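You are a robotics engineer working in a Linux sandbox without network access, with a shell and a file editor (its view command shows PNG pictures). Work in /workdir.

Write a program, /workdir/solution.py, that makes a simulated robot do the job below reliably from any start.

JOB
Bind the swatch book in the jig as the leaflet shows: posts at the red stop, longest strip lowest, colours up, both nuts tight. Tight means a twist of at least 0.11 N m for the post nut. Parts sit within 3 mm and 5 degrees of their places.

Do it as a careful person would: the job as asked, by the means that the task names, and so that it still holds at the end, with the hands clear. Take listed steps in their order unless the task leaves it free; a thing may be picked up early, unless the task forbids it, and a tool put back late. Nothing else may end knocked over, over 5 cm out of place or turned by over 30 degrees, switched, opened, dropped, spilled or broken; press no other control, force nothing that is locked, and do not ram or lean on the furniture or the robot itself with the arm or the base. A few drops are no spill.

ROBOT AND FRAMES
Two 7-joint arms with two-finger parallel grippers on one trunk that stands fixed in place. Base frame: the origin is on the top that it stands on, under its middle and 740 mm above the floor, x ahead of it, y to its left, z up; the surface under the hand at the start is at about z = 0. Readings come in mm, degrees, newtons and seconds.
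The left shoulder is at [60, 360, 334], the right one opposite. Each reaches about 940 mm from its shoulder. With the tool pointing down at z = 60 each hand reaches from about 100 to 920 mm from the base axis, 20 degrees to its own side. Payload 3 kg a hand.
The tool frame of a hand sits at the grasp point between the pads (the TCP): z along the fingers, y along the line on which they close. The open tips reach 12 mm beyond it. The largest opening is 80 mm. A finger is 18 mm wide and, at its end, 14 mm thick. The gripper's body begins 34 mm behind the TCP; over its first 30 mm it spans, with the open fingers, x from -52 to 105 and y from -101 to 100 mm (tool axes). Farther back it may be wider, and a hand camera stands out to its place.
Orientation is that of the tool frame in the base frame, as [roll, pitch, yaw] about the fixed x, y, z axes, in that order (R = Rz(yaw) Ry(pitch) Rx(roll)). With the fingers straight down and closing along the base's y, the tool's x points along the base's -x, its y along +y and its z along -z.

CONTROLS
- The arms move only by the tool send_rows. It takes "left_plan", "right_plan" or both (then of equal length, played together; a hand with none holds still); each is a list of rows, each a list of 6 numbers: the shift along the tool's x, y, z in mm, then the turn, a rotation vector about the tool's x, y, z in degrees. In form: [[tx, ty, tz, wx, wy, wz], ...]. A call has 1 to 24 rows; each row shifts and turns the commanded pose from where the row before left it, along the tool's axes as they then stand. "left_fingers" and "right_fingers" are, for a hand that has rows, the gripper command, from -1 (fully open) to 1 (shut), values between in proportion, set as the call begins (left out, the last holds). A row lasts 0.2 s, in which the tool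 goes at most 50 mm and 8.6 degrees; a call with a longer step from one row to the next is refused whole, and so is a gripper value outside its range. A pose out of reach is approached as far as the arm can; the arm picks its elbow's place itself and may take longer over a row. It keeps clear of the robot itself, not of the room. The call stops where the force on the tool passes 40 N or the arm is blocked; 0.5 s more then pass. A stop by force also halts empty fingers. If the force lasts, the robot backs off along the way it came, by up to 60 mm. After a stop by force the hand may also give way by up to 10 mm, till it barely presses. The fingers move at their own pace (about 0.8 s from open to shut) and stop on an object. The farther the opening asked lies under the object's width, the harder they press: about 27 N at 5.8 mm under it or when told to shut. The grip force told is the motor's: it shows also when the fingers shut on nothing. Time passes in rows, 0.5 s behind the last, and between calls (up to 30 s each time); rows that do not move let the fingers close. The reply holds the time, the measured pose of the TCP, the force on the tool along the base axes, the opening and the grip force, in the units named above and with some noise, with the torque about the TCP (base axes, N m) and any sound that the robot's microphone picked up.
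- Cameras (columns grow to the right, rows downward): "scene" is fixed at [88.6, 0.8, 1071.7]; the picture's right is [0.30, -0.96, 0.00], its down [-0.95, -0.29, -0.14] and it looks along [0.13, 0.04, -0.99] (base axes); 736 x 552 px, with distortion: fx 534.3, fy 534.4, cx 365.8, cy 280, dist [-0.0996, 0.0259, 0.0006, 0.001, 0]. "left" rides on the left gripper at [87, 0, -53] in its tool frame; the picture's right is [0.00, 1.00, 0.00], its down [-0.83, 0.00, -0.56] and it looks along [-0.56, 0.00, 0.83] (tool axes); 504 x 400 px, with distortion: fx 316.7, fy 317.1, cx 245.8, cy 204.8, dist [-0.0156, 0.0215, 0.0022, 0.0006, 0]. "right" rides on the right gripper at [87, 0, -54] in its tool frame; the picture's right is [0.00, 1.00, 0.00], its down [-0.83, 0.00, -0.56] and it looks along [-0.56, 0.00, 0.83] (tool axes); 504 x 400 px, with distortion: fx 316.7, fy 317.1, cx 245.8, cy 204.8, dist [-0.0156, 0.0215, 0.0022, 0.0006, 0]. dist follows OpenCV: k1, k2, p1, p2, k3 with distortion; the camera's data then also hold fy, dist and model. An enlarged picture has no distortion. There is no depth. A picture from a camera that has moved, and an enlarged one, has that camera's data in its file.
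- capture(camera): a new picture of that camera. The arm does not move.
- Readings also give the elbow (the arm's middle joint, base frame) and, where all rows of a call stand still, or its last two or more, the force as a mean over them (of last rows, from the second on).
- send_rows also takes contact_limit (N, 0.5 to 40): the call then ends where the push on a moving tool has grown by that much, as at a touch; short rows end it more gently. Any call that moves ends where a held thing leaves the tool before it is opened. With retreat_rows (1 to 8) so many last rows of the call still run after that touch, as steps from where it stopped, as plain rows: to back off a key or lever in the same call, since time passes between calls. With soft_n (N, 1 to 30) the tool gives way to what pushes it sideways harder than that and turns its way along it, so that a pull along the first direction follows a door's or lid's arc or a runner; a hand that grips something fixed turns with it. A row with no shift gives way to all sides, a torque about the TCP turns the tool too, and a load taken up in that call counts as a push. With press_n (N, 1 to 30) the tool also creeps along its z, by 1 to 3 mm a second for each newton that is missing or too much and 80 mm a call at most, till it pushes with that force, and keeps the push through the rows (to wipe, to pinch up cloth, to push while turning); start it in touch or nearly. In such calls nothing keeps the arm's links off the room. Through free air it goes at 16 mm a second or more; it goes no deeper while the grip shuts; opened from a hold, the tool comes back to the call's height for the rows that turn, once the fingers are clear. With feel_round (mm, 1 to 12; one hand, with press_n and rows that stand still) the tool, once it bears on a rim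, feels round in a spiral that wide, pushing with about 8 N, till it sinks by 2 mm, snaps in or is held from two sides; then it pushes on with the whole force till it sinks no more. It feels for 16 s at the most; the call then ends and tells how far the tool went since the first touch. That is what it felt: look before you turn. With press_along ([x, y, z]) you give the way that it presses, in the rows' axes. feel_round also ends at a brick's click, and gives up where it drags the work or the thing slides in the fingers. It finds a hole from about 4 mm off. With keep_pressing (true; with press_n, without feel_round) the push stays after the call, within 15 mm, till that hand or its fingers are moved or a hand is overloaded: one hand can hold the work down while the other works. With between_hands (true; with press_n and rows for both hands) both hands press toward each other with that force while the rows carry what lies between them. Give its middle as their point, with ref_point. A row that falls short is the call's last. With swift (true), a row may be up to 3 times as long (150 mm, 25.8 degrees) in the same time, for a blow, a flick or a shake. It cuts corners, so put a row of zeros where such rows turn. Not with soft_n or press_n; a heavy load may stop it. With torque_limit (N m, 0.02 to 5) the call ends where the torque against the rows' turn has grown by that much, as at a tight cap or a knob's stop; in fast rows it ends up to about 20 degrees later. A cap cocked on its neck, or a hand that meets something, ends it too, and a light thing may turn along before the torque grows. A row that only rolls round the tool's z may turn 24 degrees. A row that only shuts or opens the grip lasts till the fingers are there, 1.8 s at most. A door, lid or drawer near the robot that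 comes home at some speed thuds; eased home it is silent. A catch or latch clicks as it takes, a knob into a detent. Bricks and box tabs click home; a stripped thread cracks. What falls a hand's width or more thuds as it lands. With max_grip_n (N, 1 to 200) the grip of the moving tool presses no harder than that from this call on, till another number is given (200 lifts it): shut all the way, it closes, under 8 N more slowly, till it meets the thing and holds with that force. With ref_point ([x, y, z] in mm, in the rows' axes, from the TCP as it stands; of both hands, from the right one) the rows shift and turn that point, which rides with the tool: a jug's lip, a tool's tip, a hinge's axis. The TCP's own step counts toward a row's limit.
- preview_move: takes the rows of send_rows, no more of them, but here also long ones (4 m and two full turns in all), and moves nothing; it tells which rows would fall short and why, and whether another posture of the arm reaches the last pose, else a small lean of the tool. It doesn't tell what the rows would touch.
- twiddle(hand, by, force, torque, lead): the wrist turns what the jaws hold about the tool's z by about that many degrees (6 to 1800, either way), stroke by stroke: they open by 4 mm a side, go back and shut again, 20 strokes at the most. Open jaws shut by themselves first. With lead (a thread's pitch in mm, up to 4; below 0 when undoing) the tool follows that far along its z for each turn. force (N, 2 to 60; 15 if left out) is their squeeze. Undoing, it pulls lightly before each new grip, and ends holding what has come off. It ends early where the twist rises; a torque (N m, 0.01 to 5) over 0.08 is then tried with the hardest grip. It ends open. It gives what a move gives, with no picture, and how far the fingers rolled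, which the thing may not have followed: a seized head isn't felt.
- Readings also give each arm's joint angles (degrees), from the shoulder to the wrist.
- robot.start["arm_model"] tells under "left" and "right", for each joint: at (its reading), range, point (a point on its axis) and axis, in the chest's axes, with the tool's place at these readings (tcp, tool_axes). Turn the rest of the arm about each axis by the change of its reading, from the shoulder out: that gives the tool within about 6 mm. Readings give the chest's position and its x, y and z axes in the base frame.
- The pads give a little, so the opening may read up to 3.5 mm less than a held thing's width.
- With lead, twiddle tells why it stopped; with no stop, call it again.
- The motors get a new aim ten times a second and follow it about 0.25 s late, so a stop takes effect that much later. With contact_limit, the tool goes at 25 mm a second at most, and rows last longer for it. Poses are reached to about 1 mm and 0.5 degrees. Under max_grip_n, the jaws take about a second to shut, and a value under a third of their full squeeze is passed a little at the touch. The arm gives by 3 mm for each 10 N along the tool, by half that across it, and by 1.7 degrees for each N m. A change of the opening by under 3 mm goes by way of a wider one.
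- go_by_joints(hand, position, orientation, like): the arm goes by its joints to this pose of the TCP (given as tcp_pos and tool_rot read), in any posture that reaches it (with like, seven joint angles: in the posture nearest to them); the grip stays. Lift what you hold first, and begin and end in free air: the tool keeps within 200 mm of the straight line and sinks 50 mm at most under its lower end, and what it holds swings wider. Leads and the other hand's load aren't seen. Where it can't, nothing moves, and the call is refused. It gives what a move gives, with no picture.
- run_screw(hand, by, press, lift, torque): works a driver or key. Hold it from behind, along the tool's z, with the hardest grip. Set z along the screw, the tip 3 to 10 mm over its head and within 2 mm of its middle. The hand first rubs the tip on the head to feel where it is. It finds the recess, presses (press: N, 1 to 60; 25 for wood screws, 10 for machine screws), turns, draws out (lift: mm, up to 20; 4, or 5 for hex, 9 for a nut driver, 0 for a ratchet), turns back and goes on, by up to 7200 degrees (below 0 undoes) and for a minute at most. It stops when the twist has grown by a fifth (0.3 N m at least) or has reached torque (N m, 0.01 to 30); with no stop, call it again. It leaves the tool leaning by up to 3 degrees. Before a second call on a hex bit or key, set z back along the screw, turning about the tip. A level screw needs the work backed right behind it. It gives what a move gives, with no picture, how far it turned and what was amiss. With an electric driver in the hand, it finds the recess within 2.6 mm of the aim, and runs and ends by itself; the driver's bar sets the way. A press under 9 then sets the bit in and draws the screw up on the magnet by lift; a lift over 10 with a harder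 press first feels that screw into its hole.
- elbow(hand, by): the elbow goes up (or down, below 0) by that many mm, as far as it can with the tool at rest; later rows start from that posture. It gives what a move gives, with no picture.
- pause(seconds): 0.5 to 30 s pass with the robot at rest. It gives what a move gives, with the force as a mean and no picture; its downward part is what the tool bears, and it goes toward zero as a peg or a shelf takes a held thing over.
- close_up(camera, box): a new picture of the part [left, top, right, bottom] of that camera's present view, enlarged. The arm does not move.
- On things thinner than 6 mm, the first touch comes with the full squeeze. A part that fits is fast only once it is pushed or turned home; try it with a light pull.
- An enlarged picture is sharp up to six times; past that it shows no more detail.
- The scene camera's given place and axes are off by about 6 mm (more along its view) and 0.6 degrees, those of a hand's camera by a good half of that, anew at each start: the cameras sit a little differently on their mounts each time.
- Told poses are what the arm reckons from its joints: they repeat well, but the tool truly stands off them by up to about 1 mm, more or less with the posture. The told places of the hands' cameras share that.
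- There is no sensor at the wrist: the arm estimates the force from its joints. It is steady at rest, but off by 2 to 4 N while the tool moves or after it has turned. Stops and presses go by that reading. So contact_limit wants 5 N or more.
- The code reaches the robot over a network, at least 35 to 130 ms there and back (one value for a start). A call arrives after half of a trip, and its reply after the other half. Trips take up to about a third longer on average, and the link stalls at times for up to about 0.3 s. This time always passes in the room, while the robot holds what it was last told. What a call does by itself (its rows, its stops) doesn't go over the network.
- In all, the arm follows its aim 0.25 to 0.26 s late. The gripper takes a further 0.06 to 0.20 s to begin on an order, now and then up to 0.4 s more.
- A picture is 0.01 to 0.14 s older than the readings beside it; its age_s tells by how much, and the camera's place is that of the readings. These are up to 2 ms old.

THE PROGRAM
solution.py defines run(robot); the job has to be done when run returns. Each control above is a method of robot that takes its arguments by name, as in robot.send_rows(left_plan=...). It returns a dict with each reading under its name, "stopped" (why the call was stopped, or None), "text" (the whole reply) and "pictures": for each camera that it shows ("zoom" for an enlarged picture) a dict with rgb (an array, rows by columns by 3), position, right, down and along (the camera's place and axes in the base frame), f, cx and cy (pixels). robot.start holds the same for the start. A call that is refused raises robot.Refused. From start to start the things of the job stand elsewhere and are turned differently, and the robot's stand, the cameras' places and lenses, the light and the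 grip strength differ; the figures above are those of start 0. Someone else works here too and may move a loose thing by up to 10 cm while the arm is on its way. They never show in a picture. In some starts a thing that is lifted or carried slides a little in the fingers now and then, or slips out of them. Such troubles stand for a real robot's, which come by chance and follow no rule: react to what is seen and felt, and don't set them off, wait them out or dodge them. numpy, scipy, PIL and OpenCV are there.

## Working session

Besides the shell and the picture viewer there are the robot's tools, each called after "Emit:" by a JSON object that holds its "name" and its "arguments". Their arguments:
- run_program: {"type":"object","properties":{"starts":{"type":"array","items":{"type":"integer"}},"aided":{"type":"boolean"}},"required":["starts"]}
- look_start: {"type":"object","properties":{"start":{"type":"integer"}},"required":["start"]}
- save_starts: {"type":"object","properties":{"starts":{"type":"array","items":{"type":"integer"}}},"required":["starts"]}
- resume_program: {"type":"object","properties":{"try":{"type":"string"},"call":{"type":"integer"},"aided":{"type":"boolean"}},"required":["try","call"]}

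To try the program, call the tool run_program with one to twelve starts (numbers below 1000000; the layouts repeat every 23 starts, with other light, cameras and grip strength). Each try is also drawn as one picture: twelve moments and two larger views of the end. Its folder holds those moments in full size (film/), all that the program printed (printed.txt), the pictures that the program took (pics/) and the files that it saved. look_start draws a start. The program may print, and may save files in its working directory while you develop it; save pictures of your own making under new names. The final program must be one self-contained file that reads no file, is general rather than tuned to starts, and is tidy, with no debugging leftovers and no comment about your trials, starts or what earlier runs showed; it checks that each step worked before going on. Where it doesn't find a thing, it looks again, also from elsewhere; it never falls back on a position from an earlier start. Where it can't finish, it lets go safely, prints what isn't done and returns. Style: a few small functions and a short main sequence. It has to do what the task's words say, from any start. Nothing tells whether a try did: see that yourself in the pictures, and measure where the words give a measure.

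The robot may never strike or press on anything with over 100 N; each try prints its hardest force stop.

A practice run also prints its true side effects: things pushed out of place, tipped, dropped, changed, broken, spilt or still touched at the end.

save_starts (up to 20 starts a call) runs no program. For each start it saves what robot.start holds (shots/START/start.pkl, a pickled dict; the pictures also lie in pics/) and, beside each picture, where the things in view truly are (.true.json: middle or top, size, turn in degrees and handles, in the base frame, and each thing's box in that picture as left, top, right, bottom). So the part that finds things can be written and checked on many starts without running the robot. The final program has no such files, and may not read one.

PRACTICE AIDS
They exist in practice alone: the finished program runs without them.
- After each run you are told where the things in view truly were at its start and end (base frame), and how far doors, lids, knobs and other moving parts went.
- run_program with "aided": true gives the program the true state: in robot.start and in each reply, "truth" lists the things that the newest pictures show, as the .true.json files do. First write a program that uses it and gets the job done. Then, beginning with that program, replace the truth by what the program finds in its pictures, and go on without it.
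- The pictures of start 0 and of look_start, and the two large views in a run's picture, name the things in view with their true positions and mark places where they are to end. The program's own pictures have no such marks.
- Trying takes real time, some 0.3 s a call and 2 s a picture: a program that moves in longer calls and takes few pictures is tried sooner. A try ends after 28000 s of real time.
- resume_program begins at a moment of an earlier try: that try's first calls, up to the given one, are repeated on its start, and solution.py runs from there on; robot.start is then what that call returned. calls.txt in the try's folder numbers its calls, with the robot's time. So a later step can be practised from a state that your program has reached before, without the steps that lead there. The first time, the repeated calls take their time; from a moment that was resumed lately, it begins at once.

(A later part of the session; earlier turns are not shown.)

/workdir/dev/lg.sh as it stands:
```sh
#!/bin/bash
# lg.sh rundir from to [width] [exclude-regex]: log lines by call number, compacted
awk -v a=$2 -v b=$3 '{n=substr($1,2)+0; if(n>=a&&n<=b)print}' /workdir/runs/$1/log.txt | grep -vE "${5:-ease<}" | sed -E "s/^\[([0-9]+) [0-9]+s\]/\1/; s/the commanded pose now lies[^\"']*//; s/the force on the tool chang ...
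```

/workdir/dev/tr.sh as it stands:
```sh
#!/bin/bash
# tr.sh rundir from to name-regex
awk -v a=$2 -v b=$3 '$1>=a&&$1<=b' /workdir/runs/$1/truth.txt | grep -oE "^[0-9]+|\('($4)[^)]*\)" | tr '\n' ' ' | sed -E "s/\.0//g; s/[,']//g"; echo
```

View /workdir/runs/021_start23/film.png

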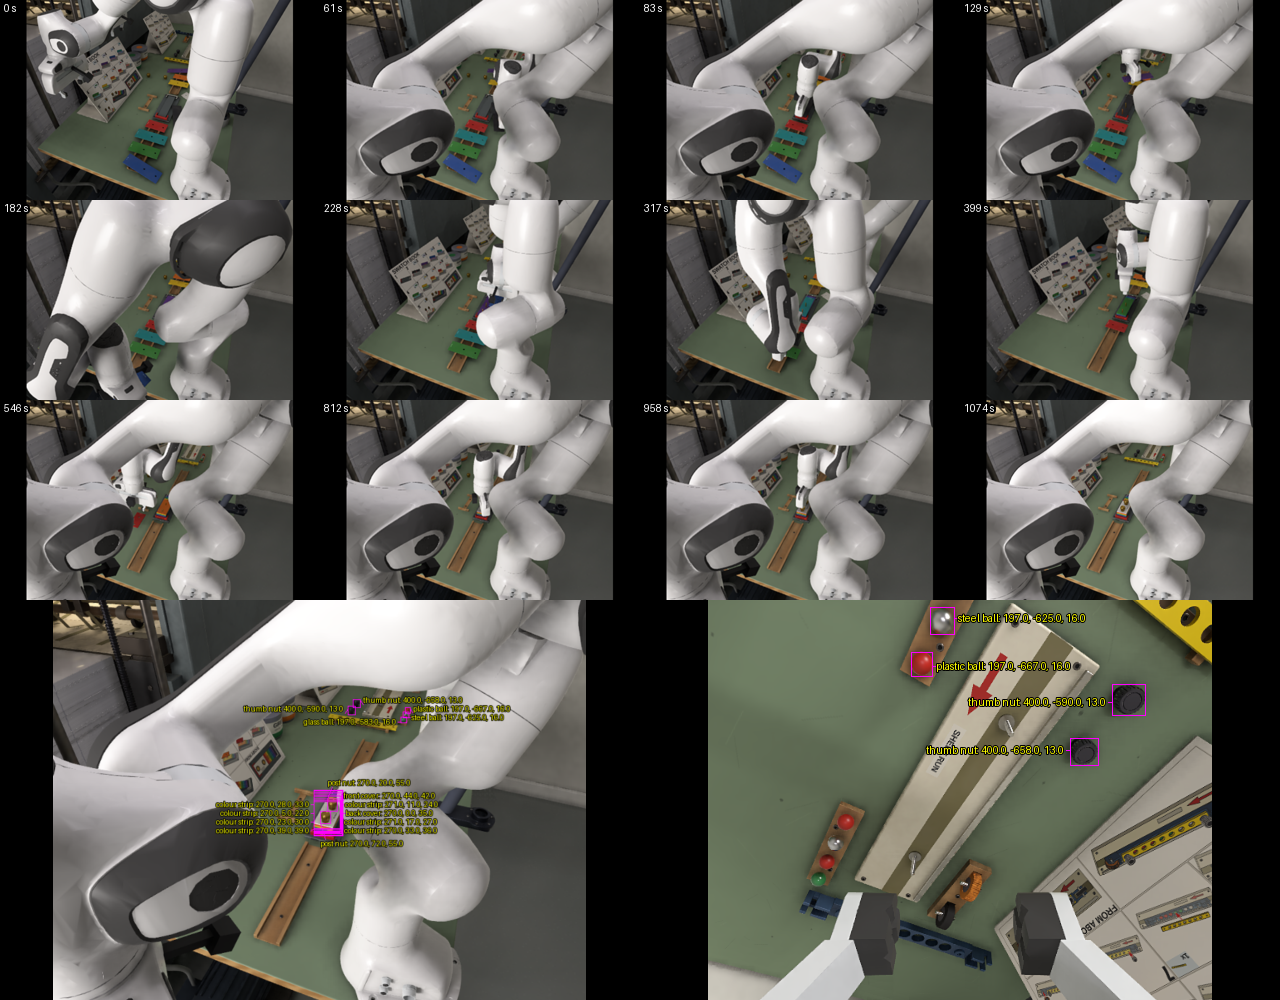

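```bash
cd /workdir && dev/lg.sh 021_start11 392 434 260 "ease<|swing<|find_part|glide<change|fingers<|lift<" | sed "s/{'by.*1.0}//"; dev/tr.sh 021_start11 360 434 post; grep -n "twiddle" runs/021_start11/calls.txt | tail -3 | cut -c1-400
```

```text
393 screw_on<deliver l [270.2 19.4 66.1] [-179.9 -0.3 59.7] w 22.6 q [71 12 -11 155 8 14 -68] {cl5.5} ["stopped in row 12 (left hand): LIMIT; "] STOP
394 FIT in_hand second nut view 394 [270.64 20.01 48.73 89.8 0.23] q 0.82 moved [0.15 -0.23 0.1 0. 0.01 -0. ]
395 turn_tight<screw_on l [270.4 20.8 64.7] [-179.6 -0.4 59.1] w 36.3 q [32 13 22 154 -20 15 -48]  ['fingers rolled: 720.0' 'strokes: 6'] 
396 turn_tight<screw_on l [270.8 19.0 62.1] [-179.8 0.3 59.1] w 36.3 q [32 14 22 154 -20 14 -49] 
397 turn_tight<screw_on l [270.6 20.5 61.2] [-179.8 0.7 58.4] w 37.4 q [21 15 30 154 -29 15 -43]  ['fingers rolled: 720.0' 'strokes: 6'] 
398 turn_tight<screw_on l [270.2 19.6 61.7] [179.8 0.0 57.9] w 37.4 q [22 15 30 154 -30 15 -42] 
399 turn_tight<screw_on l [269.8 21.4 59.7] [179.7 0.1 58.1] w 36.3 q [18 16 33 154 -35 15 -38]  ['fingers rolled: 720.0' 'strokes: 6'] 
400 turn_tight<screw_on l [270.7 18.8 63.1] [-180.0 -0.1 58.1] w 36.3 q [17 16 34 153 -33 16 -40] 
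401 turn_tight<screw_on l [269.7 19.2 61.8] [179.9 -0.4 43.4] w 37.0 q [15 16 36 153 -37 17 -51]  ['fingers rolled: 2.0' 'strokes: 2' 'stopped: the twist at the wrist rose to the torque asked for'] STOP
401 >> turn_tight left0 second nut -> 2162.0
401 >> screw_on left0 second nut -> True
404 FIT sight second nut view 404 [269.92 19.51 43.24 -0. 0. ] q 0.75 moved [-0.32 -0.4 0.27 0. -0. -0. ]
404 >> bind second nut -> None
405 glide<travel l [270.8 71.9 90.0] [179.8 0.0 29.9] w 37.7 q [-6 3 57 164 -10 15 -89] 
406 try_nut l [269.7 71.5 59.9] [-179.7 -0.1 29.8] w 37.7 q [8 12 37 160 -37 12 -69] {cl10} 
407 turn_tight<try_nut l [269.6 71.5 59.7] [180.0 -0.3 3.4] w 37.4 q [3 14 41 160 -43 13 -91]  ['fingers rolled: 22.0' 'strokes: 2' 'stopped: the twist at the wrist rose to the torque asked for'] STOP
407 >> turn_tight left0 first nut -> 22.0
408 >> try_nut first nut -> False
413 glide<travel l [270.9 19.4 90.0] [-180.0 0.2 0.1] w 37.4 q [36 7 20 156 -8 18 -116] 
414 try_nut l [270.1 20.8 59.6] [179.9 -0.2 -0.3] w 37.4 q [39 13 15 155 -17 13 -110] {cl10} 
415 turn_tight<try_nut l [269.2 20.5 59.5] [180.0 -0.2 -12.4] w 37.4 q [36 14 18 155 -19 13 -120]  ['fingers rolled: 2.0' 'strokes: 2' 'stopped: the twist at the wrist rose to the torque asked for'] STOP
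415 >> turn_tight left0 second nut -> 2.0
416 >> try_nut second nut -> True
417 glide<travel l [270.3 72.2 90.0] [180.0 0.0 -0.1] w 37.4 q [29 2 24 164 -3 15 -124] 
418 try_nut l [270.7 71.8 59.8] [-179.9 0.0 -0.2] w 37.4 q [32 9 17 162 -17 9 -114] {cl10} 
419 turn_tight<try_nut l [270.4 71.9 59.7] [-180.0 -0.1 -26.7] w 37.4 q [26 10 22 162 -24 10 -136]  ['fingers rolled: 22.0' 'strokes: 2' 'stopped: the twist at the wrist rose to the torque asked for'] STOP
419 >> turn_tight left0 first nut -> 22.0
420 >> try_nut first nut -> False
421 glide<travel l [270.2 20.1 90.3] [-179.9 -0.1 -30.0] w 37.4 q [22 8 33 156 -15 18 -141] 
422 try_nut l [270.3 20.3 59.5] [-179.9 -0.1 -30.1] w 37.4 q [28 14 25 154 -26 14 -132] {cl10} 
423 turn_tight<try_nut l [270.1 20.4 59.3] [-180.0 -0.3 -42.1] w 37.4 q [25 15 27 154 -30 14 -142]  ['fingers rolled: 2.0' 'strokes: 2' 'stopped: the twist at the wrist rose to the torque asked for'] STOP
423 >> turn_tight left0 second nut -> 2.0
424 >> try_nut second nut -> True
425 glide<travel l [270.6 72.4 90.7] [180.0 0.0 -30.3] w 37.4 q [13 2 39 164 -5 15 -153] 
426 try_nut l [269.8 71.4 60.1] [-179.9 0.0 -29.9] w 37.4 q [20 10 27 162 -27 10 -136] {cl10} 
427 turn_tight<try_nut l [270.2 71.7 59.8] [-180.0 -0.1 -51.1] w 37.4 q [15 11 31 161 -32 11 -154]  ['fingers rolled: 18.0' 'strokes: 2' 'stopped: the twist at the wrist rose to the torque asked for'] STOP
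427 >> turn_tight left0 first nut -> 18.0
428 >> try_nut first nut -> True
429 glide<travel l [270.6 19.8 89.4] [-179.9 -0.1 -59.8] w 37.4 q [9 10 44 155 -22 19 -165] 
430 try_nut l [270.5 19.8 59.6] [-179.9 0.0 -60.3] w 37.4 q [17 16 34 153 -36 16 -156] {cl10} 
431 turn_tight<try_nut l [270.1 19.5 59.7] [180.0 -0.1 -67.2] w 36.3 q [15 17 36 153 -37 16 -162]  ['fingers rolled: 2.0' 'strokes: 2' 'stopped: the twist at the wrist rose to the torque asked for'] STOP
431 >> turn_tight left0 second nut -> 2.0
432 >> try_nut second nut -> True
433 glide<travel l [383.8 406.6 208.8] [-179.9 0.4 106.6] w 36.3 q [-40 -33 37 166 28 45 -102] 
434 glide<travel l [237.8 671.8 301.0] [-180.0 -0.1 -119.7] w 36.3 q [-96 -38 35 154 24 62 -19] 
434 cpu 46.827751641
360 (post24 [269 72 60] 53 1) (post24 [420 -320 12] 179 0) 370 (post24 [270 72 55] 37 0) (post24 [420 -320 12] 179 0) 376 (post24 [270 72 55] 37 0) (post24 [420 -320 12] 179 0) 378 (post24 [270 72 55] 37 0) (post24 [420 -320 12] 179 0) 386 (post24 [270 72 55] 37 0) (post24 [421 -320 42] 179 0) 388 (post24 [270 72 55] 37 0) (post24 [267 20 77] -91 0) 394 (post24 [270 71 55] 37 0) (post24 [270 19 60] -91 0) 404 (post24 [270 71 55] 37 0) (post24 [270 19 55] -109 0) 
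422:422 1052.5 s twiddle
426:426 1072.4 s twiddle
430:430 1091.3 s twiddle
```

```bash
cd /workdir && dev/lg.sh 021_start23 171 176 280 "find_part"; dev/lg.sh 021_start23 220 231 280 "find_part|swing<"; dev/lg.sh 021_start23 308 314 200 "find_part|swing<"; echo; dev/lg.sh 021_start29 12 133 200 "ease<|swing<|find_part|glide<|fingers<|lift<" | head -70
```

```text
171 FIT sight teal strip view 171 [271. 17.77 29.44 90.14 0.06] q 0.85 moved [0.04 -0.15 1.19 0.03 -0.05 0.31]
171 >> bind teal strip -> None
171 ===== green strip
171 >> choose green strip -> (15.5 left-1 (26.0 0 0 7 50.0 3.2))
172 glide<travel l [243.8 295.1 89.3] [-179.9 0.0 0.0] w 80.1 q [82 7 -72 163 -154 -16 -15] 
173 FIT sight green strip view 173 [269.63 300.72 15.23 179.95 0.57] q 0.92 moved [-0. -0.21 0.1 -0.27 0.21 -0.18]
173 >> choose green strip -> (14.3 left-1 (26.0 0 0 7 50.0 3.2))
174 pick<fetch l [228.8 300.5 71.6] [-179.4 -0.7 -0.2] w 56.0 q [69 7 -63 167 -146 -11 -27] [ "stopped in row 3 (left hand): the arm was blocked (arm near the robot's body); the commanded pose is now the measured one"] STOP
174 >> pick left-1 green strip -> None
174 >> choose green strip -> (19.1 left-1 (50.0 0 0 3 50.0 4.8))
175 glide<travel l [253.6 300.6 90.3] [-179.8 -0.3 0.0] w 80.1 q [79 8 -71 162 -153 -17 -18] [] 
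176 FIT sight green strip view 176 [269.62 300.35 15.27 179.95 0.47] q 0.95 moved [0.01 0.36 0.05 0.09 -0.06 0. ]
176 >> choose green strip -> (18.7 left-1 (50.0 0 0 3 50.0 4.8))
220 pick<fetch l [294.2 -225.6 52.2] [-179.7 0.0 179.9] w 55.6 q [36 45 33 106 -37 40 91] [] 
221 FIT sight yellow strip view 221 [269.88 -225. 15.22 179.9 0.42] q 1.00 moved [-0.15 0.09 -0.11 0.11 0.03 -0. ]
222 ease<pick l [293.9 -224.3 41.9] [-179.5 -0.4 179.9] w 55.6 q [36 46 33 106 -37 39 91] [] 
223 ease<pick l [294.2 -224.9 39.0] [-179.5 -0.4 179.9] w 55.6 q [37 46 32 106 -37 39 91] [] 
224 ease<pick l [294.4 -225.3 36.8] [179.9 -0.2 179.9] w 55.6 q [37 47 32 105 -37 39 91] [] 
225 ease<pick l [293.0 -224.3 35.9] [-179.5 -0.4 179.9] w 55.6 q [37 47 32 106 -38 38 91] [] 
226 pick<fetch l [294.6 -225.3 24.5] [-179.6 -0.4 179.9] w 55.6 q [38 48 31 105 -38 38 91] {cl8} [] 
227 fingers<pick l [294.8 -224.8 24.2] [180.0 -0.3 179.7] w 48.6 q [38 48 31 105 -38 38 91] [] 
228 pick<fetch l [294.5 -224.9 53.5] [180.0 -0.3 179.7] w 0.0 q [36 45 34 106 -37 41 91] [ 'stopped in row 3 (left hand): the held thing left the tool; the commanded pose is now the measured one'] STOP
228 >> pick left0 yellow strip -> None
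228 >> choose yellow strip -> (16.0 right0 (52.5 0 0 7 50.0 0.2))
229 glide<travel l [343.5 522.2 253.0] [-179.9 -0.3 -133.6] w 0.0 q [-30 -34 0 164 0 51 16] [] 
230 glide<travel l [240.4 672.5 299.9] [180.0 0.0 -120.1] w 0.0 q [-45 -32 -14 154 -9 58 7] [] 
231 glide<change_posture r [285.8 -629.0 134.8] [-180.0 0.0 -127.0] w 80.1 q [-47 -9 -3 165 -1 24 -102] [] 
308 pick<fetch r [270.9 153.9 20.4] [179.8 -0.2 -1.3] w 56.0 q [54 35 12 123 -18 24 -98] {cl8} [] 
309 fingers<pick r [270.9 153.7 20.5] [179.8 -0.2 -1.3] w 49.3 q [54 35 12 123 -18 24 -98] [] 
310 pick<fetch r [270.8 153.7 50.9] [179.9 -0.2 -1.3] w 49.3 q [52 30 14 124 -17 27 -99] [] 
311 FIT in_hand red strip view 311 [269.95 153.78 45.1 178.55 0.21] q 0.72 moved [0.87 -0.53 -0.39 -0.22 -0.16 0.12]
311 >> pick right0 red strip -> [-0.88 -0.07 5.79 0.15 179.62]
312 glide<travel r [326.6 83.0 85.1] [179.6 0.0 -89.9] w 49.3 q [59 20 0 134 0 26 -32] [] 
313 FIT in_hand red strip view 313 [326.55 83.82 79.26 90.21 0.27] q 0.54 moved [-0.06 0.08 -0.05 0.14 0.37 0.26]
313 FIT in_hand red strip view 313 [326.22 83.4 79.4 90.2 1.66] q 0.56 moved [-0.48 0.41 0.09 -1.75 0.25 0.25]
313 >> look_at_book right0 red strip -> None
313 >> free_spot right0 red strip -> [380. 140. 3. 90. 0.]
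314 glide<travel r [380.0 138.8 21.5] [179.9 0.0 -89.9] w 49.3 q [58 38 -1 116 1 27 -34] [] 

12 FIT find_jig view 4 [271.6 299.68 0.03 90.2 0. ] q 0.91 moved [-0.32 -1.6 0.03 -0. -0. 0.2 ]
12 FIT find_jig view 6 [270.08 298.69 0.05 89.84 0.01] q 0.81 moved [-51.31 -0.08 0.05 0. 0.01 -0.16]
12 FIT find_jig view 10 [269.93 300.58 0.12 90.23 0.03] q 0.80 moved [-1.92 0.07 0.12 -0. -0.03 0.23]
12 FIT find_jig view 12 [172.48 -352.15 0. -0.34 0. ] q 0.23 moved [-0.02 0.35 0. 0. -0. -0.34]
12 >> choose back cover -> (58.1 left0 (42.0 -90 0 -10 58 -5))
15 FIT sight back cover view 15 [419.76 258.35 11.92 93.84 19.5 ] q 0.85 moved [1.8 0.58 -0.34 0.27 -0.46 0.25]
15 >> choose back cover -> (56.5 left0 (42.0 -90 0 -10 58 -5))
16 pick<fetch l [434.0 305.6 59.3] [180.0 -19.7 -176.0] w 69.9 q [-114 -26 127 144 37 47 -16] 
17 FIT sight back cover view 17 [420.1 258.48 12.09 93.81 19.34] q 0.82 moved [0.11 -0.27 0.28 -0.16 -0.14 -0.02]
22 pick<fetch l [424.3 304.2 33.3] [179.9 -19.6 -176.0] w 69.9 q [-118 -29 132 145 42 43 -19] {cl8} 
24 pick<fetch l [424.5 304.7 62.7] [-179.9 -19.3 -176.2] w 56.9 q [-113 -24 126 146 36 45 -16] 
25 FIT in_hand back cover view 25 [420.87 258.34 41.95 94.23 19.24] q 0.73 moved [-0.72 -0.38 0.69 -0.2 0.23 0.39]
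25 >> pick left0 back cover -> [-0.54 -45.98 21.88 -90.4 179.91]
25 >> free_spot left0 back cover -> [420. 480. 3. 90. 0.]
32 set_down<deliver l [419.6 526.1 25.7] [-179.8 0.1 179.7] w 0.0 q [-24 19 0 154 3 7 -28] {cl8} 
33 >> set_down left0 back cover -> None
35 FIT sight back cover view 35 [421.82 482.24 4.1 -93.03 3.68] q 0.10 moved [2.24 -1.82 1.1 -0.77 5.63 176.9 ]
46 >> choose back cover -> (58.0 left0 (42.0 -90 0 -10 58 -5))
49 FIT sight back cover view 49 [425.07 261.91 9.88 97.57 15.68] q 0.77 moved [0.89 0.22 -0.34 3.3 1.11 -0.79]
49 >> choose back cover -> (56.5 left0 (42.0 -90 0 -10 58 -5))
50 pick<fetch l [432.9 310.1 58.7] [179.9 -15.7 -172.4] w 69.5 q [-3 13 9 150 3 33 11] 
51 FIT sight back cover view 51 [425.81 262.22 9.87 97.65 15.81] q 0.75 moved [0.21 -0.74 0.19 0.13 0.05 0.07]
56 pick<fetch l [426.2 309.4 30.9] [-179.8 -15.9 -172.1] w 69.5 q [-3 18 9 150 2 28 11] {cl8} 
58 pick<fetch l [425.3 310.3 61.3] [-179.6 -15.9 -172.2] w 0.0 q [-4 12 10 151 4 33 10] ['stopped in row 4 (left hand): the held thing left the tool; the commanded pose is now the measured one'] STOP
58 >> pick left0 back cover -> None
58 >> choose back cover -> (68.4 left0 (42.0 -90 0 -10 58 -5))
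60 FIT sight back cover view 60 [427.53 265.78 7.92 99.19 12.2 ] q 0.38 moved [3.3 -2.62 -1.28 -3.65 1.23 1.47]
60 >> choose back cover -> (25.9 left0 (24.0 0 20 7 50.0 14.9))
62 FIT sight back cover view 62 [436.67 267.09 5.41 108.64 3.61] q 0.75 moved [0.35 0.39 0.69 0.33 -0.65 -0.02]
62 >> choose back cover -> (26.9 left0 (24.0 0 20 7 50.0 14.9))
63 pick<fetch l [414.6 338.2 42.4] [176.4 -19.6 -70.3] w 56.1 q [-6 13 11 156 70 18 45] 
64 FIT sight back cover view 64 [436.59 267.4 5.25 108.66 3.82] q 0.88 moved [0.32 -0.04 -0.16 0.25 0.5 0.02]
69 pick<fetch l [415.3 330.5 16.5] [176.2 -20.1 -70.1] w 55.9 q [-6 20 13 153 78 16 37] {cl8} 
71 pick<fetch l [415.1 330.2 45.6] [175.9 -19.6 -69.7] w 48.9 q [-5 13 11 156 70 18 47] 
72 FIT in_hand back cover view 72 [435.56 266.87 33.54 108.57 3.85] q 0.71 moved [0.04 0.38 -0.74 0.01 -0.33 0.01]
72 >> pick left0 back cover -> [58.59 0.37 33.78 0.34 159.94]
84 FIT in_hand back cover view 84 [329.19 322.92 73.14 92.46 1.98] q 0.46 moved [4.63 -2.94 -0.57 -1.37 1.35 2.36]
84 FIT note_book view 84 [270.27 299.58 0.11 90.11 0.01] q 0.81 moved [-0.1 1.33 0.11 0.01 -0.01 -0.1 ]
84 >> look_at_book left1 back cover -> [54.07 -2.6 32.73 -1.43 161.21]
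89 lay_in_jig<deliver l [269.9 361.6 33.0] [178.5 -18.6 -91.8] w 49.1 q [-66 32 54 156 144 -14 -71] {cl8} 
90 lay_in_jig<deliver l [269.9 361.6 32.7] [178.8 -18.6 -91.8] w 49.1 q [-66 32 54 156 144 -14 -71] {'press_n': 6} 
91 lay_in_jig<deliver l [270.4 361.7 32.0] [178.5 -18.8 -91.1] w 48.9 q [-66 32 54 155 144 -14 -70] {'press_n': 6} 
91 >> lay_in_jig left1 back cover -> True
95 FIT sight back cover view 95 [271.44 296.42 22.14 90.55 0.94] q 0.83 moved [-3.15 -1.17 3.02 -0.31 0.89 0.44]
95 >> choose back cover -> (12.7 left1 (42.0 90 0 -10 58 -5))
97 FIT sight back cover view 97 [270.94 296.74 21.71 90.66 1.32] q 0.86 moved [0.33 0.5 -0.41 0.69 0.38 0.12]
97 >> choose back cover -> (12.0 left1 (42.0 90 0 -10 58 -5))
98 pick<fetch l [270.5 343.8 71.2] [178.7 0.5 0.6] w 69.9 q [-39 12 54 161 145 -14 49] 
99 FIT sight back cover view 99 [270.58 297.06 21.25 90.38 1.26] q 0.79 moved [0.34 0.35 -0.46 0.46 -0.33 -0.26]
104 pick<fetch l [270.0 344.1 41.7] [179.0 0.9 0.1] w 69.9 q [-12 15 31 162 131 -8 67] {cl8} 
106 pick<fetch l [269.6 343.8 71.8] [179.2 0.8 0.5] w 56.9 q [-39 12 54 161 144 -15 51] 
107 FIT in_hand back cover view 107 [270.25 297.52 51.34 90.6 1.18] q 0.68 moved [0.68 -0.17 0.27 -0.43 0.37 0.21]
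107 >> pick left1 back cover -> [0.53 46. 21.1 89.9 179.5 ]
122 FIT in_hand back cover view 122 [236.37 244.44 63.72 90.34 0.5 ] q 0.82 moved [-0.3 0.01 0. -0.31 -0.2 -0.16]
122 FIT note_book view 122 [269.64 300.73 0.1 90.1 0.04] q 0.89 moved [1.06 1.96 0.1 0.03 0.03 -0.11]
122 >> look_at_book left-1 back cover -> [0.52 46.3 21.09 90.06 179.29]
127 lay_in_jig<deliver l [269.9 347.3 44.4] [179.9 0.7 0.1] w 56.9 q [16 14 -30 163 -129 -9 -63] {cl8} ["stopped in row 2 (left hand): LIMIT; "] STOP
128 lay_in_jig<deliver l [269.5 347.0 43.9] [-179.6 0.6 0.2] w 57.1 q [18 14 -31 163 -129 -8 -63] {'press_n': 6} 
129 lay_in_jig<deliver l [269.2 346.8 39.8] [179.8 0.8 0.1] w 56.9 q [10 14 -24 164 -128 -7 -65] {'press_n': 6} 
129 >> lay_in_jig left-1 back cover -> True
133 FIT sight back cover view 133 [269.01 301.39 19.66 89.91 1.13] q 0.77 moved [0.65 0.64 0.56 1.07 -0.37 -0.19]
133 >> bind back cover -> None
133 ===== purple strip
133 >> choose purple strip -> (14.3 left-1 (82.5 0 0 7 50.0 1.4))
```

```bash
cd /workdir && wc -l src/*.py && cat src/a_head.py src/b_vision.py
```

```text
  123 src/a_head.py
  347 src/b_vision.py
  196 src/c_arm.py
  150 src/d_bench.py
  186 src/e_plan.py
  283 src/f_task.py
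 1285 total
"""Binds the swatch book: back cover into the jig, strips and front cover onto its posts, two nuts.

Lengths are in mm, angles in degrees; a pose is a 4 x 4 matrix in the base frame. The frame of a
plate sits in the middle of its top face, x pointing to the end with the holes. The jig's frame
sits on the table, x pointing to the red stop. A nut's frame sits in the middle of its foot.
"""
from collections import namedtuple
from itertools import product

import cv2
import numpy as np
from scipy.ndimage import gaussian_filter1d
from scipy.spatial.transform import Rotation

Part = namedtuple("Part", "name paint length")
PLATES = [Part("back cover", "black", 176), Part("purple strip", "purple", 165),
          Part("blue strip", "blue", 154), Part("teal strip", "teal", 143),
          Part("green strip", "green", 132), Part("yellow strip", "yellow", 121),
          Part("orange strip", "orange", 110), Part("red strip", "red", 99),
          Part("front cover", "white", 88)]
NUTS = [Part("first nut", "brass", 23.4), Part("second nut", "brass", 23.4)]
BACK = PLATES[0]
WIDTH, THICK = 50.0, 3.0
HOLES, HOLE_RADIUS = (16.0, 68.0), 3.5          # measured from the end of a plate
POST_HEIGHT = 34.0                              # above the back cover
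BED_HEIGHT, STOP_HEIGHT = 16.0, 19.4
RAIL_HEIGHT, BOARD_HEIGHT = 12.0, 3.0           # of the racks at both ends of the jig and the rest behind it
NUT_PROFILE = ((8.5, 0), (8.5, 4), (11.7, 11), (11.7, 21.5), (10.5, 23))    # radius, height
NUT_MIDDLE, NUT_KNURL = 11.6, 16.0              # heights above its foot
WORK_AREA = (560.0, 330.0)                      # how far parts may lie from the jig, along and across it
PITCH, TWIST = 1.0, 0.16                        # of the thread; N m to which a nut is tightened

AIMS = ((0, 0), (0, 0), (0, 1.6), (0, -1.6), (1.6, 0), (-1.6, 0))           # tried in turn over a post
CARRY = 90.0                                    # height of the TCP on its way
DETOUR = 60.0                                   # cost of setting a part down for another grip
BLOCKED = 1000.0                                # cost of a grip that the fingers cannot get to
FLOORS = (0, 9, 20, 31, 43)                     # heights at which a stray part is sought
# Rounds of looking over the table: x and z of the TCP, lean of the tool, and the places along y.
LOOKOUTS = ((360, 440, 27, (640, 330, 20, -290)), (330, 380, 42, (760, 460, 160, -140, -440)),
            (430, 330, 22, (-420, -180, 60, 300, 540, 780)))
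TIPPING = 70.0                                  # turn of the hand that sets a toppled nut up
PRESS_OPENING = 16.0                            # of the fingers as they slide a plate
FINGER_TIP, FINGER_THICK = 12.0, 14.2
# Edges of the finger at +y as its camera sees them, y counted from the face of the pad.
FINGER_EDGES = (((6.4, 9, 11.55), (6.4, 1, 11.55)), ((8.8, 14.15, -4), (8.8, 14.1, 7)),
                ((-8.8, 0, 0), (-8.8, 0, -5.2)), ((-8.8, 1, -5.67), (-8.8, 7, -5.67)),
                ((9, 22.9, -17), (9, 16, -7)), ((-9, 8.42, -7), (-9, 13.53, -17)))

TABLE_RGB = np.array([0.87, 1.0, 0.81])
# Ranges of hue, saturation and brightness (that of the table nearby is 1).
PAINTS = {"table": ((65, 150), (0.10, 0.31), (0, 9)), "red": ((-20, 12), (0.35, 1), (0.3, 9)),
          "orange": ((13, 28), (0.5, 1), (0.8, 9)), "yellow": ((38, 62), (0.45, 1), (0.9, 9)),
          "green": ((95, 140), (0.31, 1), (0.6, 9)), "teal": ((160, 198), (0.3, 1), (0.4, 9)),
          "blue": ((205, 245), (0.3, 1), (0.4, 9)), "purple": ((250, 300), (0.22, 1), (0.3, 9)),
          "brass": ((33, 62), (0.38, 1), (0, 9)),
          "black": ((-40, 320), (0, 0.2), (0, 0.62)), "grey": ((-40, 320), (0, 0.12), (0.5, 1.3)),
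          "white": ((-40, 320), (0, 0.13), (1.15, 9)), "paper": ((25, 75), (0.04, 0.2), (0.95, 9))}


class Unfinished(Exception):
    """A step could not be done."""


# ---------------------------------------------------------------- geometry

def shift(x=0.0, y=0.0, z=0.0):
    pose = np.eye(4)
    pose[:3, 3] = x, y, z
    return pose


def turn(x=0.0, y=0.0, z=0.0):
    pose = np.eye(4)
    pose[:3, :3] = Rotation.from_rotvec([x, y, z], degrees=True).as_matrix()
    return pose


def inverse(pose):
    return np.linalg.inv(pose)


def apply(pose, points):
    return np.asarray(points, float) @ pose[:3, :3].T + pose[:3, 3]


def between(first, second):
    """Shift and rotation vector that lead from one pose to another, in the axes of the first."""
    step = inverse(first) @ second
    return np.r_[step[:3, 3], Rotation.from_matrix(step[:3, :3]).as_rotvec(degrees=True)]


def heading(pose):
    return np.degrees(np.arctan2(-pose[0, 1], pose[1, 1]))


def tilt(pose):
    return np.degrees(np.arccos(min(1.0, abs(pose[2, 2]))))


def level(pose, z=None):
    return shift(pose[0, 3], pose[1, 3], pose[2, 3] if z is None else z) @ turn(z=heading(pose))


def raised(pose, z=CARRY):
    return shift(z=max(0.0, z - pose[2, 3])) @ pose


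def close(first, second, distance, angle):
    way = between(first, second)
    return np.linalg.norm(way[:3]) < distance and np.linalg.norm(way[3:]) < angle


def wrap(angle, middle=0.0):
    return (angle - middle + 180) % 360 - 180 + middle


def grid(xs, ys, zs=(0.0,)):
    return np.stack(np.meshgrid(xs, ys, zs, indexing="ij"), -1).reshape(-1, 3).astype(float)


DOWN = turn(y=180)
BRASSY_STEPS = grid((-33, -11), (-25, 25), (12, 18))        # what shows of the bound yellow and orange strips


# ---------------------------------------------------------------- pictures

class View:
    """An undistorted picture, the pose of its camera, and which of its pixels the robot hides."""

    def __init__(self, picture, camera, balance, blocks):
        self.rgb = picture["rgb"].astype(np.float32) * np.float32(balance)
        self.focal, self.centre = picture["f"], np.array([picture["cx"], picture["cy"]])
        self.camera = camera
        self.smooth = cv2.GaussianBlur(self.rgb, (0, 0), 0.8)
        self.clear = np.pad(np.ones_like(self.rgb[2:-2, 2:-2, 0]), 2)
        for corners in blocks:
            self.hide(corners)
        self.hsv = cv2.cvtColor(self.smooth, cv2.COLOR_RGB2HSV)
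        self.hsv[..., 0] = wrap(self.hsv[..., 0], 140)
        self.hsv[..., 2] /= 255
        self.hsv[..., 2] /= self.table_light()

    def hide(self, points):
        hull = cv2.convexHull(np.int32(np.clip(self.project(points), -1e4, 1e4)))
        cv2.fillConvexPoly(self.clear, hull, 0)
        cv2.polylines(self.clear, [hull], True, 0, 5)

    def table_light(self):
        """The brightness of the table round each pixel."""
        table, value = self.paint("table"), self.hsv[..., 2]
        mean = ((table * value).sum() + 0.5) / (table.sum() + 1)
        spread = [cv2.blur(cv2.blur(image, (61, 61)), (61, 61)) for image in (table * value, table)]
        return (spread[0] + 0.02 * mean) / (spread[1] + 0.02)

    def paint(self, name, any_light=False):
        hue, saturation, brightness = PAINTS[name]
        low, high = np.array([hue, saturation, (0, 9) if any_light else brightness], np.float32).T
        return cv2.inRange(self.hsv, low, high) / np.float32(255) * self.clear

    def project(self, points):
        local = apply(inverse(self.camera), points)
        return local[..., :2] / np.maximum(local[..., 2:], 1) * self.focal + self.centre

    def in_line(self, first, second):
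        """Whether two places lie within 18 mm of one line of sight."""
        ray, other = (pose[:3, 3] - self.camera[:3, 3] for pose in (first, second))
        return np.linalg.norm(np.cross(ray, other)) < 18 * np.linalg.norm(ray)

    def shows(self, image, points):
        """The values of an image of this view at points of the room; 0 outside it."""
        return sample(image, self.project(points))


def sample(image, pixels):
    pixels = np.clip(pixels, -1e4, 1e4).astype(np.float32)
    if pixels.ndim == 2:
        return sample(image, pixels[None])[0]
    return cv2.remap(image, pixels[..., 0], pixels[..., 1], cv2.INTER_LINEAR)


def white_balance(picture):
    """Gains that give the table its own colour."""
    rgb = cv2.GaussianBlur(picture["rgb"].astype(np.float32), (0, 0), 1.5)
    table = cv2.inRange(cv2.cvtColor(rgb, cv2.COLOR_RGB2HSV), (58, 0.11, 40), (170, 0.45, 245)) > 0
    if table.mean() < 0.05:
        return np.ones(3)
    colour = np.median(rgb[table], axis=0)
    return TABLE_RGB * colour[1] / colour


# ---------------------------------------------------------------- outlines
# An outline is a function of the eye's place in the thing's frame. It gives groups of edge points
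# (point, tangent, drop to the other edge of a side face in sight), each group with its paint.

def line(start, end, count):
    start, end = np.array(start, float), np.array(end, float)
    steps = (np.arange(count)[:, None] + 1) / (count + 1)
    tangent = (end - start) / np.linalg.norm(end - start)
    return np.c_[start + steps * (end - start), np.tile(tangent, (count, 1)), np.zeros(count)]


def with_sides(edges, eye, height):
    outward = np.cross(edges[:, 3:6], (0, 0, 1))
    edges[:, 6] = height * (((eye - edges[:, :3]) * outward).sum(1) > 0)
    return edges


def at_foot(edges):
    """Moves edge points down their side faces, to where a plate stands out against what is behind it."""
    return edges - edges[:, 6:] * (0, 0, 1, 0, 0, 0, 2)


def polygon(corners, z, spacing):
    sides = zip(corners, corners[1:] + corners[:1])
    return np.vstack([line((*a, z), (*b, z), max(1, int(np.hypot(*np.subtract(a, b)) / spacing)))
                      for a, b in sides])


def rectangle(length, width, z, spacing):
    x, y = length / 2, width / 2
    return polygon([(-x, -y), (x, -y), (x, y), (-x, y)], z, spacing)


def ring(x, z, radius, count):
    angle = np.linspace(0, -2 * np.pi, count, endpoint=False)
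    cos, sin, zero = np.cos(angle), np.sin(angle), np.zeros(count)
    return np.c_[x + radius * cos, radius * sin, z + zero, sin, -cos, zero, zero]


def silhouette(profile, x, eye, count):
    """Edge points round an upright turned part."""
    points = np.vstack([ring(x, z, radius, 48)[:, :3] for radius, z in profile])
    ahead = points.mean(0) - eye
    right = np.cross(ahead, (0.01, 0.02, 1))
    axes = np.array([right, np.cross(ahead, right), ahead])
    seen = (points - eye) @ (axes.T / np.linalg.norm(axes, axis=1))
    flat = seen[:, :2] / seen[:, 2:]
    hull = cv2.convexHull(np.float32(1000 * flat), clockwise=True, returnPoints=False).ravel()
    hull = np.r_[hull, hull[0]]
    run = np.r_[0, np.cumsum(np.linalg.norm(np.diff(flat[hull], axis=0), axis=1))]
    at = np.linspace(0, run[-1], count, endpoint=False)
    here, onward = (np.stack([np.interp(s, run, axis) for axis in points[hull].T], 1)
                    for s in (at, at + run[-1] / 300))
    tangent = (onward - here) / np.linalg.norm(onward - here, axis=1, keepdims=True)
    return np.c_[here, tangent, np.zeros(count)]


def hole_places(plate):
    return [plate.length / 2 - distance for distance in HOLES]


def posts_outline(covered, places):
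    profile = ((3, covered), (3, POST_HEIGHT - 5), (1.7, POST_HEIGHT))
    return lambda eye: [(silhouette(profile, x, eye, 30), "brass") for x in places]


def plate_outline(plate):
    def outline(eye):
        rim = at_foot(with_sides(rectangle(plate.length, WIDTH, 0, 3), eye, THICK))
        if plate is BACK:
            return [(rim, plate.paint)] + posts_outline(0, hole_places(BACK))(eye)
        holes = [with_sides(ring(x, 0, HOLE_RADIUS, 16), eye, THICK) for x in hole_places(plate)]
        return [(edges, plate.paint) for edges in [rim] + holes]
    return outline


def jig_outline(eye):
    half = [(95.8, 30.85), (70.1, 30.85), (70.1, 25.85), (88.8, 25.85)]
    red = polygon(half + [(x, -y) for x, y in reversed(half)], STOP_HEIGHT, 2.5)
    grey = red * (-1, -1, 1, -1, -1, 1, 1)
    return [(with_sides(rectangle(209.6, 90, 6.8, 8), eye, 7), None),
            (with_sides(rectangle(169.6, 39.6, BED_HEIGHT, 8), eye, 9), None),
            (with_sides(red, eye, 12), "red"), (with_sides(grey, eye, 12), None)]


def nut_outline(eye):
    return [(silhouette(NUT_PROFILE, 0, eye, 60), "brass")]


def fingers_outline(opening):
    right = np.vstack([line(start, end, 10) for start, end in FINGER_EDGES])
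    right[:, 1] += opening / 2
    return lambda eye: [(right, None), (right * (1, -1, 1, -1, 1, -1, 1), None)]


ARM_FOOT = np.r_[ring(0, 0, 80, 24), ring(0, 40, 76, 24)][:, :3]


def finger_blocks(tool, opening):
    """The corners of the tip and of the shank of either finger."""
    tip = grid((-9, 9), (0, 14.5), (-6, 12))
    shank = np.r_[grid((-10, 10), (7, 15.5), [-5]), grid((-11, 11), (22, 36), [-34])]
    return [apply(tool, (block + (0, opening / 2, 0)) * (1, side, 1))
            for block in (tip, shank) for side in (1, -1)]


# ---------------------------------------------------------------- fitting outlines to pictures

Fit = namedtuple("Fit", "pose quality support")


def find_edges(view, pose, edges, inside, reach):
    """Seeks each edge point's edge across the outline: gives pixel, normal and whether found."""
    points = apply(pose, edges[:, :3])
    pixels = view.project(points)
    along = view.project(points + 0.05 * edges[:, 3:6] @ pose[:3, :3].T) - pixels
    normal = along[:, ::-1] * (-1, 1) / (np.linalg.norm(along, axis=1, keepdims=True) + 1e-9)
    steps = np.arange(-np.ceil(reach) - 1, np.ceil(reach) + 1.1, 0.5)
    track = pixels[:, None] + steps[:, None] * normal[:, None]
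    slope = gaussian_filter1d(np.sqrt(sample(view.smooth, track) + 10), 1.0, axis=1, order=1)
    slope = np.linalg.norm(slope, axis=2)
    before, at, after = slope[:, :-2], slope[:, 1:-1], slope[:, 2:]
    track, steps = track[:, 1:-1], steps[1:-1]
    score = np.sqrt(at) * (at >= before) * (at > after) * (at > 0.06) * (sample(view.clear, track) > 0.9)
    score *= 1 - 0.4 * (steps / steps[-1]) ** 2
    if inside is not None:
        score *= 0.3 + sample(inside, track - 2 * normal[:, None]) * (
            1 - 0.5 * sample(inside, track + 2 * normal[:, None]))
    best = np.arange(len(edges)), score.argmax(1)
    peak = (before - after)[best] / np.minimum((before - 2 * at + after)[best], -1e-9) / 4
    return track[best] + np.clip(peak, -0.25, 0.25)[:, None] * normal, normal, score[best] > 0


def misses(view, pose, edges, targets, normal):
    """By how many pixels each point misses its edge, and how that changes with the pose."""
    upper, lower = edges[:, :3], edges[:, :3] - edges[:, 6:] * (0, 0, 1)
    miss = [((view.project(apply(pose, points)) - targets) * normal).sum(1) for points in (upper, lower)]
    is_lower = abs(miss[1]) < abs(miss[0])
    points, miss = np.where(is_lower[:, None], lower, upper), np.where(is_lower, miss[1], miss[0])
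    nudges = [axis + 0 * points for axis in np.eye(3)]
    nudges += [np.radians(np.cross(axis, points)) for axis in np.eye(3)]
    moved = ((view.project(apply(pose, points + 0.01 * np.array(nudges))) - targets) * normal).sum(2)
    return miss, np.c_[(moved - miss).T / 0.01, np.ones(len(miss))]


def fit_outline(view, outline, guess, doubt, reach):
    """Moves an outline from a guess onto the picture's edges.

    doubt is how far each of the six coordinates may be off, reach how far off (mm) an edge is
    sought. A seventh unknown takes up the swelling of the outline by blur. The quality is the
    share of the points in sight that end on an edge, as a mean over the groups of the outline.
    The support ranks rival fits: it grows with each group that is seen to fit.
    """
    scale = view.focal / np.linalg.norm(guess[:3, 3] - view.camera[:3, 3])
    finest = max(2.0, 0.6 * scale)
    stiffness = np.diag(np.r_[doubt, 0.4] ** -2.0)
    pose, swelling, paints = guess, 0.0, {None: None}
    for span in np.r_[np.geomspace(max(reach * scale, finest), finest, 5), finest]:
        groups = outline(apply(inverse(pose), view.camera[:3, 3]))
        paints.update({paint: view.paint(paint) for _, paint in groups if paint not in paints})
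        finds = [find_edges(view, pose, edges, paints[paint], span) for edges, paint in groups]
        targets, normal, found = (np.concatenate(part) for part in zip(*finds))
        edges = np.vstack([edges for edges, _ in groups])
        for tolerance in span * np.array([0.6, 0.3, 0.2]):
            miss, slopes = misses(view, pose, edges, targets - swelling * normal, normal)
            weight = found * np.where(edges[:, 6], 0.3, 1) / (1 + (miss / tolerance) ** 2) ** 2
            weighted = slopes.T * weight * (2 / span) ** 2
            pull = stiffness @ np.r_[between(guess, pose), swelling]
            step = -np.linalg.solve(weighted @ slopes + stiffness, weighted @ miss + pull)
            pose, swelling = pose @ shift(*step[:3]) @ turn(*step[3:6]), swelling + step[6]
    in_sight = view.shows(view.clear, apply(pose, edges[:, :3])) > 0.9
    hit = found & in_sight & (abs(miss) < 0.4 * finest)
    cuts = np.cumsum([len(edges) for edges, _ in groups])[:-1]
    shares = [hits.sum() / seen.sum() for hits, seen in zip(np.split(hit, cuts), np.split(in_sight, cuts))
              if seen.mean() > 0.3]
    return Fit(pose, np.mean(shares) if shares else 0.0, sum(shares) - 0.35 * len(shares) - 0.1 * abs(swelling))


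def best_fit(view, outline, guesses, doubt, reach):
    fits = [fit_outline(view, outline, guess, doubt, reach) for guess in guesses]
    return max(fits, key=lambda fit: fit.support, default=Fit(None, 0.0, 0.0))


# ---------------------------------------------------------------- finding things

CELL = 2.5
MAP_X, MAP_Y = np.arange(-60, 620, CELL), np.arange(-700, 1000, CELL)


def from_above(view, image, z):
    """An image of the view, laid onto the level plane at a height."""
    return view.shows(image, grid(MAP_X, MAP_Y, [z]).reshape(len(MAP_X), len(MAP_Y), 3))


def match(layers, z, angles, count, least):
    """The best level poses of a pattern: layers are pairs of a map and a weight function of x, y."""
    cells = np.argwhere(sum(image for image, _ in layers) > 0.5)
    if len(cells) == 0:
        return []
    low, high = cells.min(0), cells.max(0) + 1
    x, y = np.mgrid[-50:51, -50:51] * CELL
    scores = []
    for angle in np.radians(angles):
        along, across = x * np.cos(angle) + y * np.sin(angle), y * np.cos(angle) - x * np.sin(angle)
        scores.append(sum(cv2.filter2D(image[low[0]:high[0], low[1]:high[1]], -1,
                                       np.float32(weights(along, across)), borderType=cv2.BORDER_CONSTANT)
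                          for image, weights in layers))
    best, turned, poses = np.max(scores, 0), np.argmax(scores, 0), []
    while len(poses) < count and best.max() > least:
        i, j = np.unravel_index(best.argmax(), best.shape)
        poses.append(shift(MAP_X[low[0] + i], MAP_Y[low[1] + j], z) @ turn(z=angles[turned[i, j]]))
        best[max(i - 8, 0):i + 9, max(j - 8, 0):j + 9] = 0
    return poses


def patch(length, width, rim=8):
    """Weights that ask for a filled rectangle with an empty rim."""
    def weights(x, y):
        beyond = np.maximum(abs(x) - length / 2, abs(y) - width / 2)
        inner, outer = beyond < 0, (beyond > 2) & (beyond < 2 + rim)
        return inner / inner.sum() - outer / outer.sum()
    return weights


def painted(view, part, pose):
    """The share of the part in sight that has its paint, in light or shade."""
    spots = apply(pose, grid((-5, 0, 5), (-5, 0, 5), (8, 12, 16)) if part in NUTS
                  else grid(np.linspace(-0.45, 0.45, 16) * part.length, (-18, -9, 9, 18)))
    return view.shows(view.paint(part.paint, True), spots).sum() / max(view.shows(view.clear, spots).sum(), 8)


def lookalikes(part, pose):
    """The poses in which a part covers much the same place."""
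    if part in PLATES:
        return [pose, pose @ turn(z=180)]
    middle = shift(*apply(pose, (0, 0, NUT_MIDDLE)))
    ways = [(0, 0), (0, 180)] + [(yaw, 90) for yaw in range(0, 360, 30)]
    return [middle @ turn(z=yaw) @ turn(y=pitch) @ shift(z=-NUT_MIDDLE) for yaw, pitch in ways]


def fit_nut(view, guess, reach):
    doubt = (reach, reach, 1, 0.3, 0.3, 0.1) if tilt(guess) < 45 else (1, reach, reach, 12, 0.3, 0.1)
    return fit_outline(view, nut_outline, guess, doubt, min(reach, 5))


def fit_part(view, part, guesses, reach=8):
    """The best fit of a part from some guesses, or None if it does not look like that part."""
    if part in NUTS:
        fit = max((fit_nut(view, guess, reach) for guess in guesses),
                  key=lambda fit: fit.support + 0.09 * (fit.pose[2, 2] > 0.7))
        return fit if fit.quality > 0.5 and painted(view, part, fit.pose) > 0.6 else None
    fit = best_fit(view, plate_outline(part), guesses, reach * np.array([1, 1, 0.75, 1.25, 0.75, 0.75]), reach)
    if fit.quality < (0.45 if part is BACK else 0.58) or fit.pose[2, 3] < -6 or painted(view, part, fit.pose) < 0.5:
        return None
    lowest = apply(fit.pose, rectangle(part.length, WIDTH, -THICK, 3)[:, :3])[:, 2].min()
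    return fit._replace(pose=shift(z=max(0.0, -lowest)) @ fit.pose)


def find_part(view, part, floor):
    """Fits of everything that looks like a part and lies at about this height."""
    if part in NUTS:
        painting = from_above(view, view.paint(part.paint), floor + 12)
        guesses = match([(painting, patch(20, 20, 14))], floor, [0], 6, 0.4)
    else:
        painting = from_above(view, view.paint(part.paint), floor + 9)
        guesses = match([(painting, patch(part.length, WIDTH))], floor + 9, np.arange(0, 180, 6), 3, 0.45)
    fits = [fit_part(view, part, lookalikes(part, guess)) for guess in guesses]
    return [fit for fit in fits if fit and fit.pose[2, 3] < 70 and (part in PLATES or fit.quality > 0.65)]


def find_jig(view):
    def stop(x, y):
        inner = (x > 70) & (x < 97) & (abs(y) < 32) & ((x > 88) | (abs(y) > 25))
        outer = (x > 50) & (x < 112) & (abs(y) < 20) & (abs(x - 92) > 10)
        return inner / inner.sum() - outer / outer.sum()
    dull = np.maximum(view.paint("grey"), view.paint("black"))
    layers = [(from_above(view, view.paint("red"), 15), stop), (from_above(view, dull, 7), patch(210, 90))]
    guesses = [level(pose, 0) for pose in match(layers, 0, np.arange(0, 360, 3), 3, 0.7)]
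    fit = best_fit(view, jig_outline, guesses, (5, 5, 0.5, 0.1, 0.1, 3), 4)
    return fit if fit.quality > 0.5 else None
```

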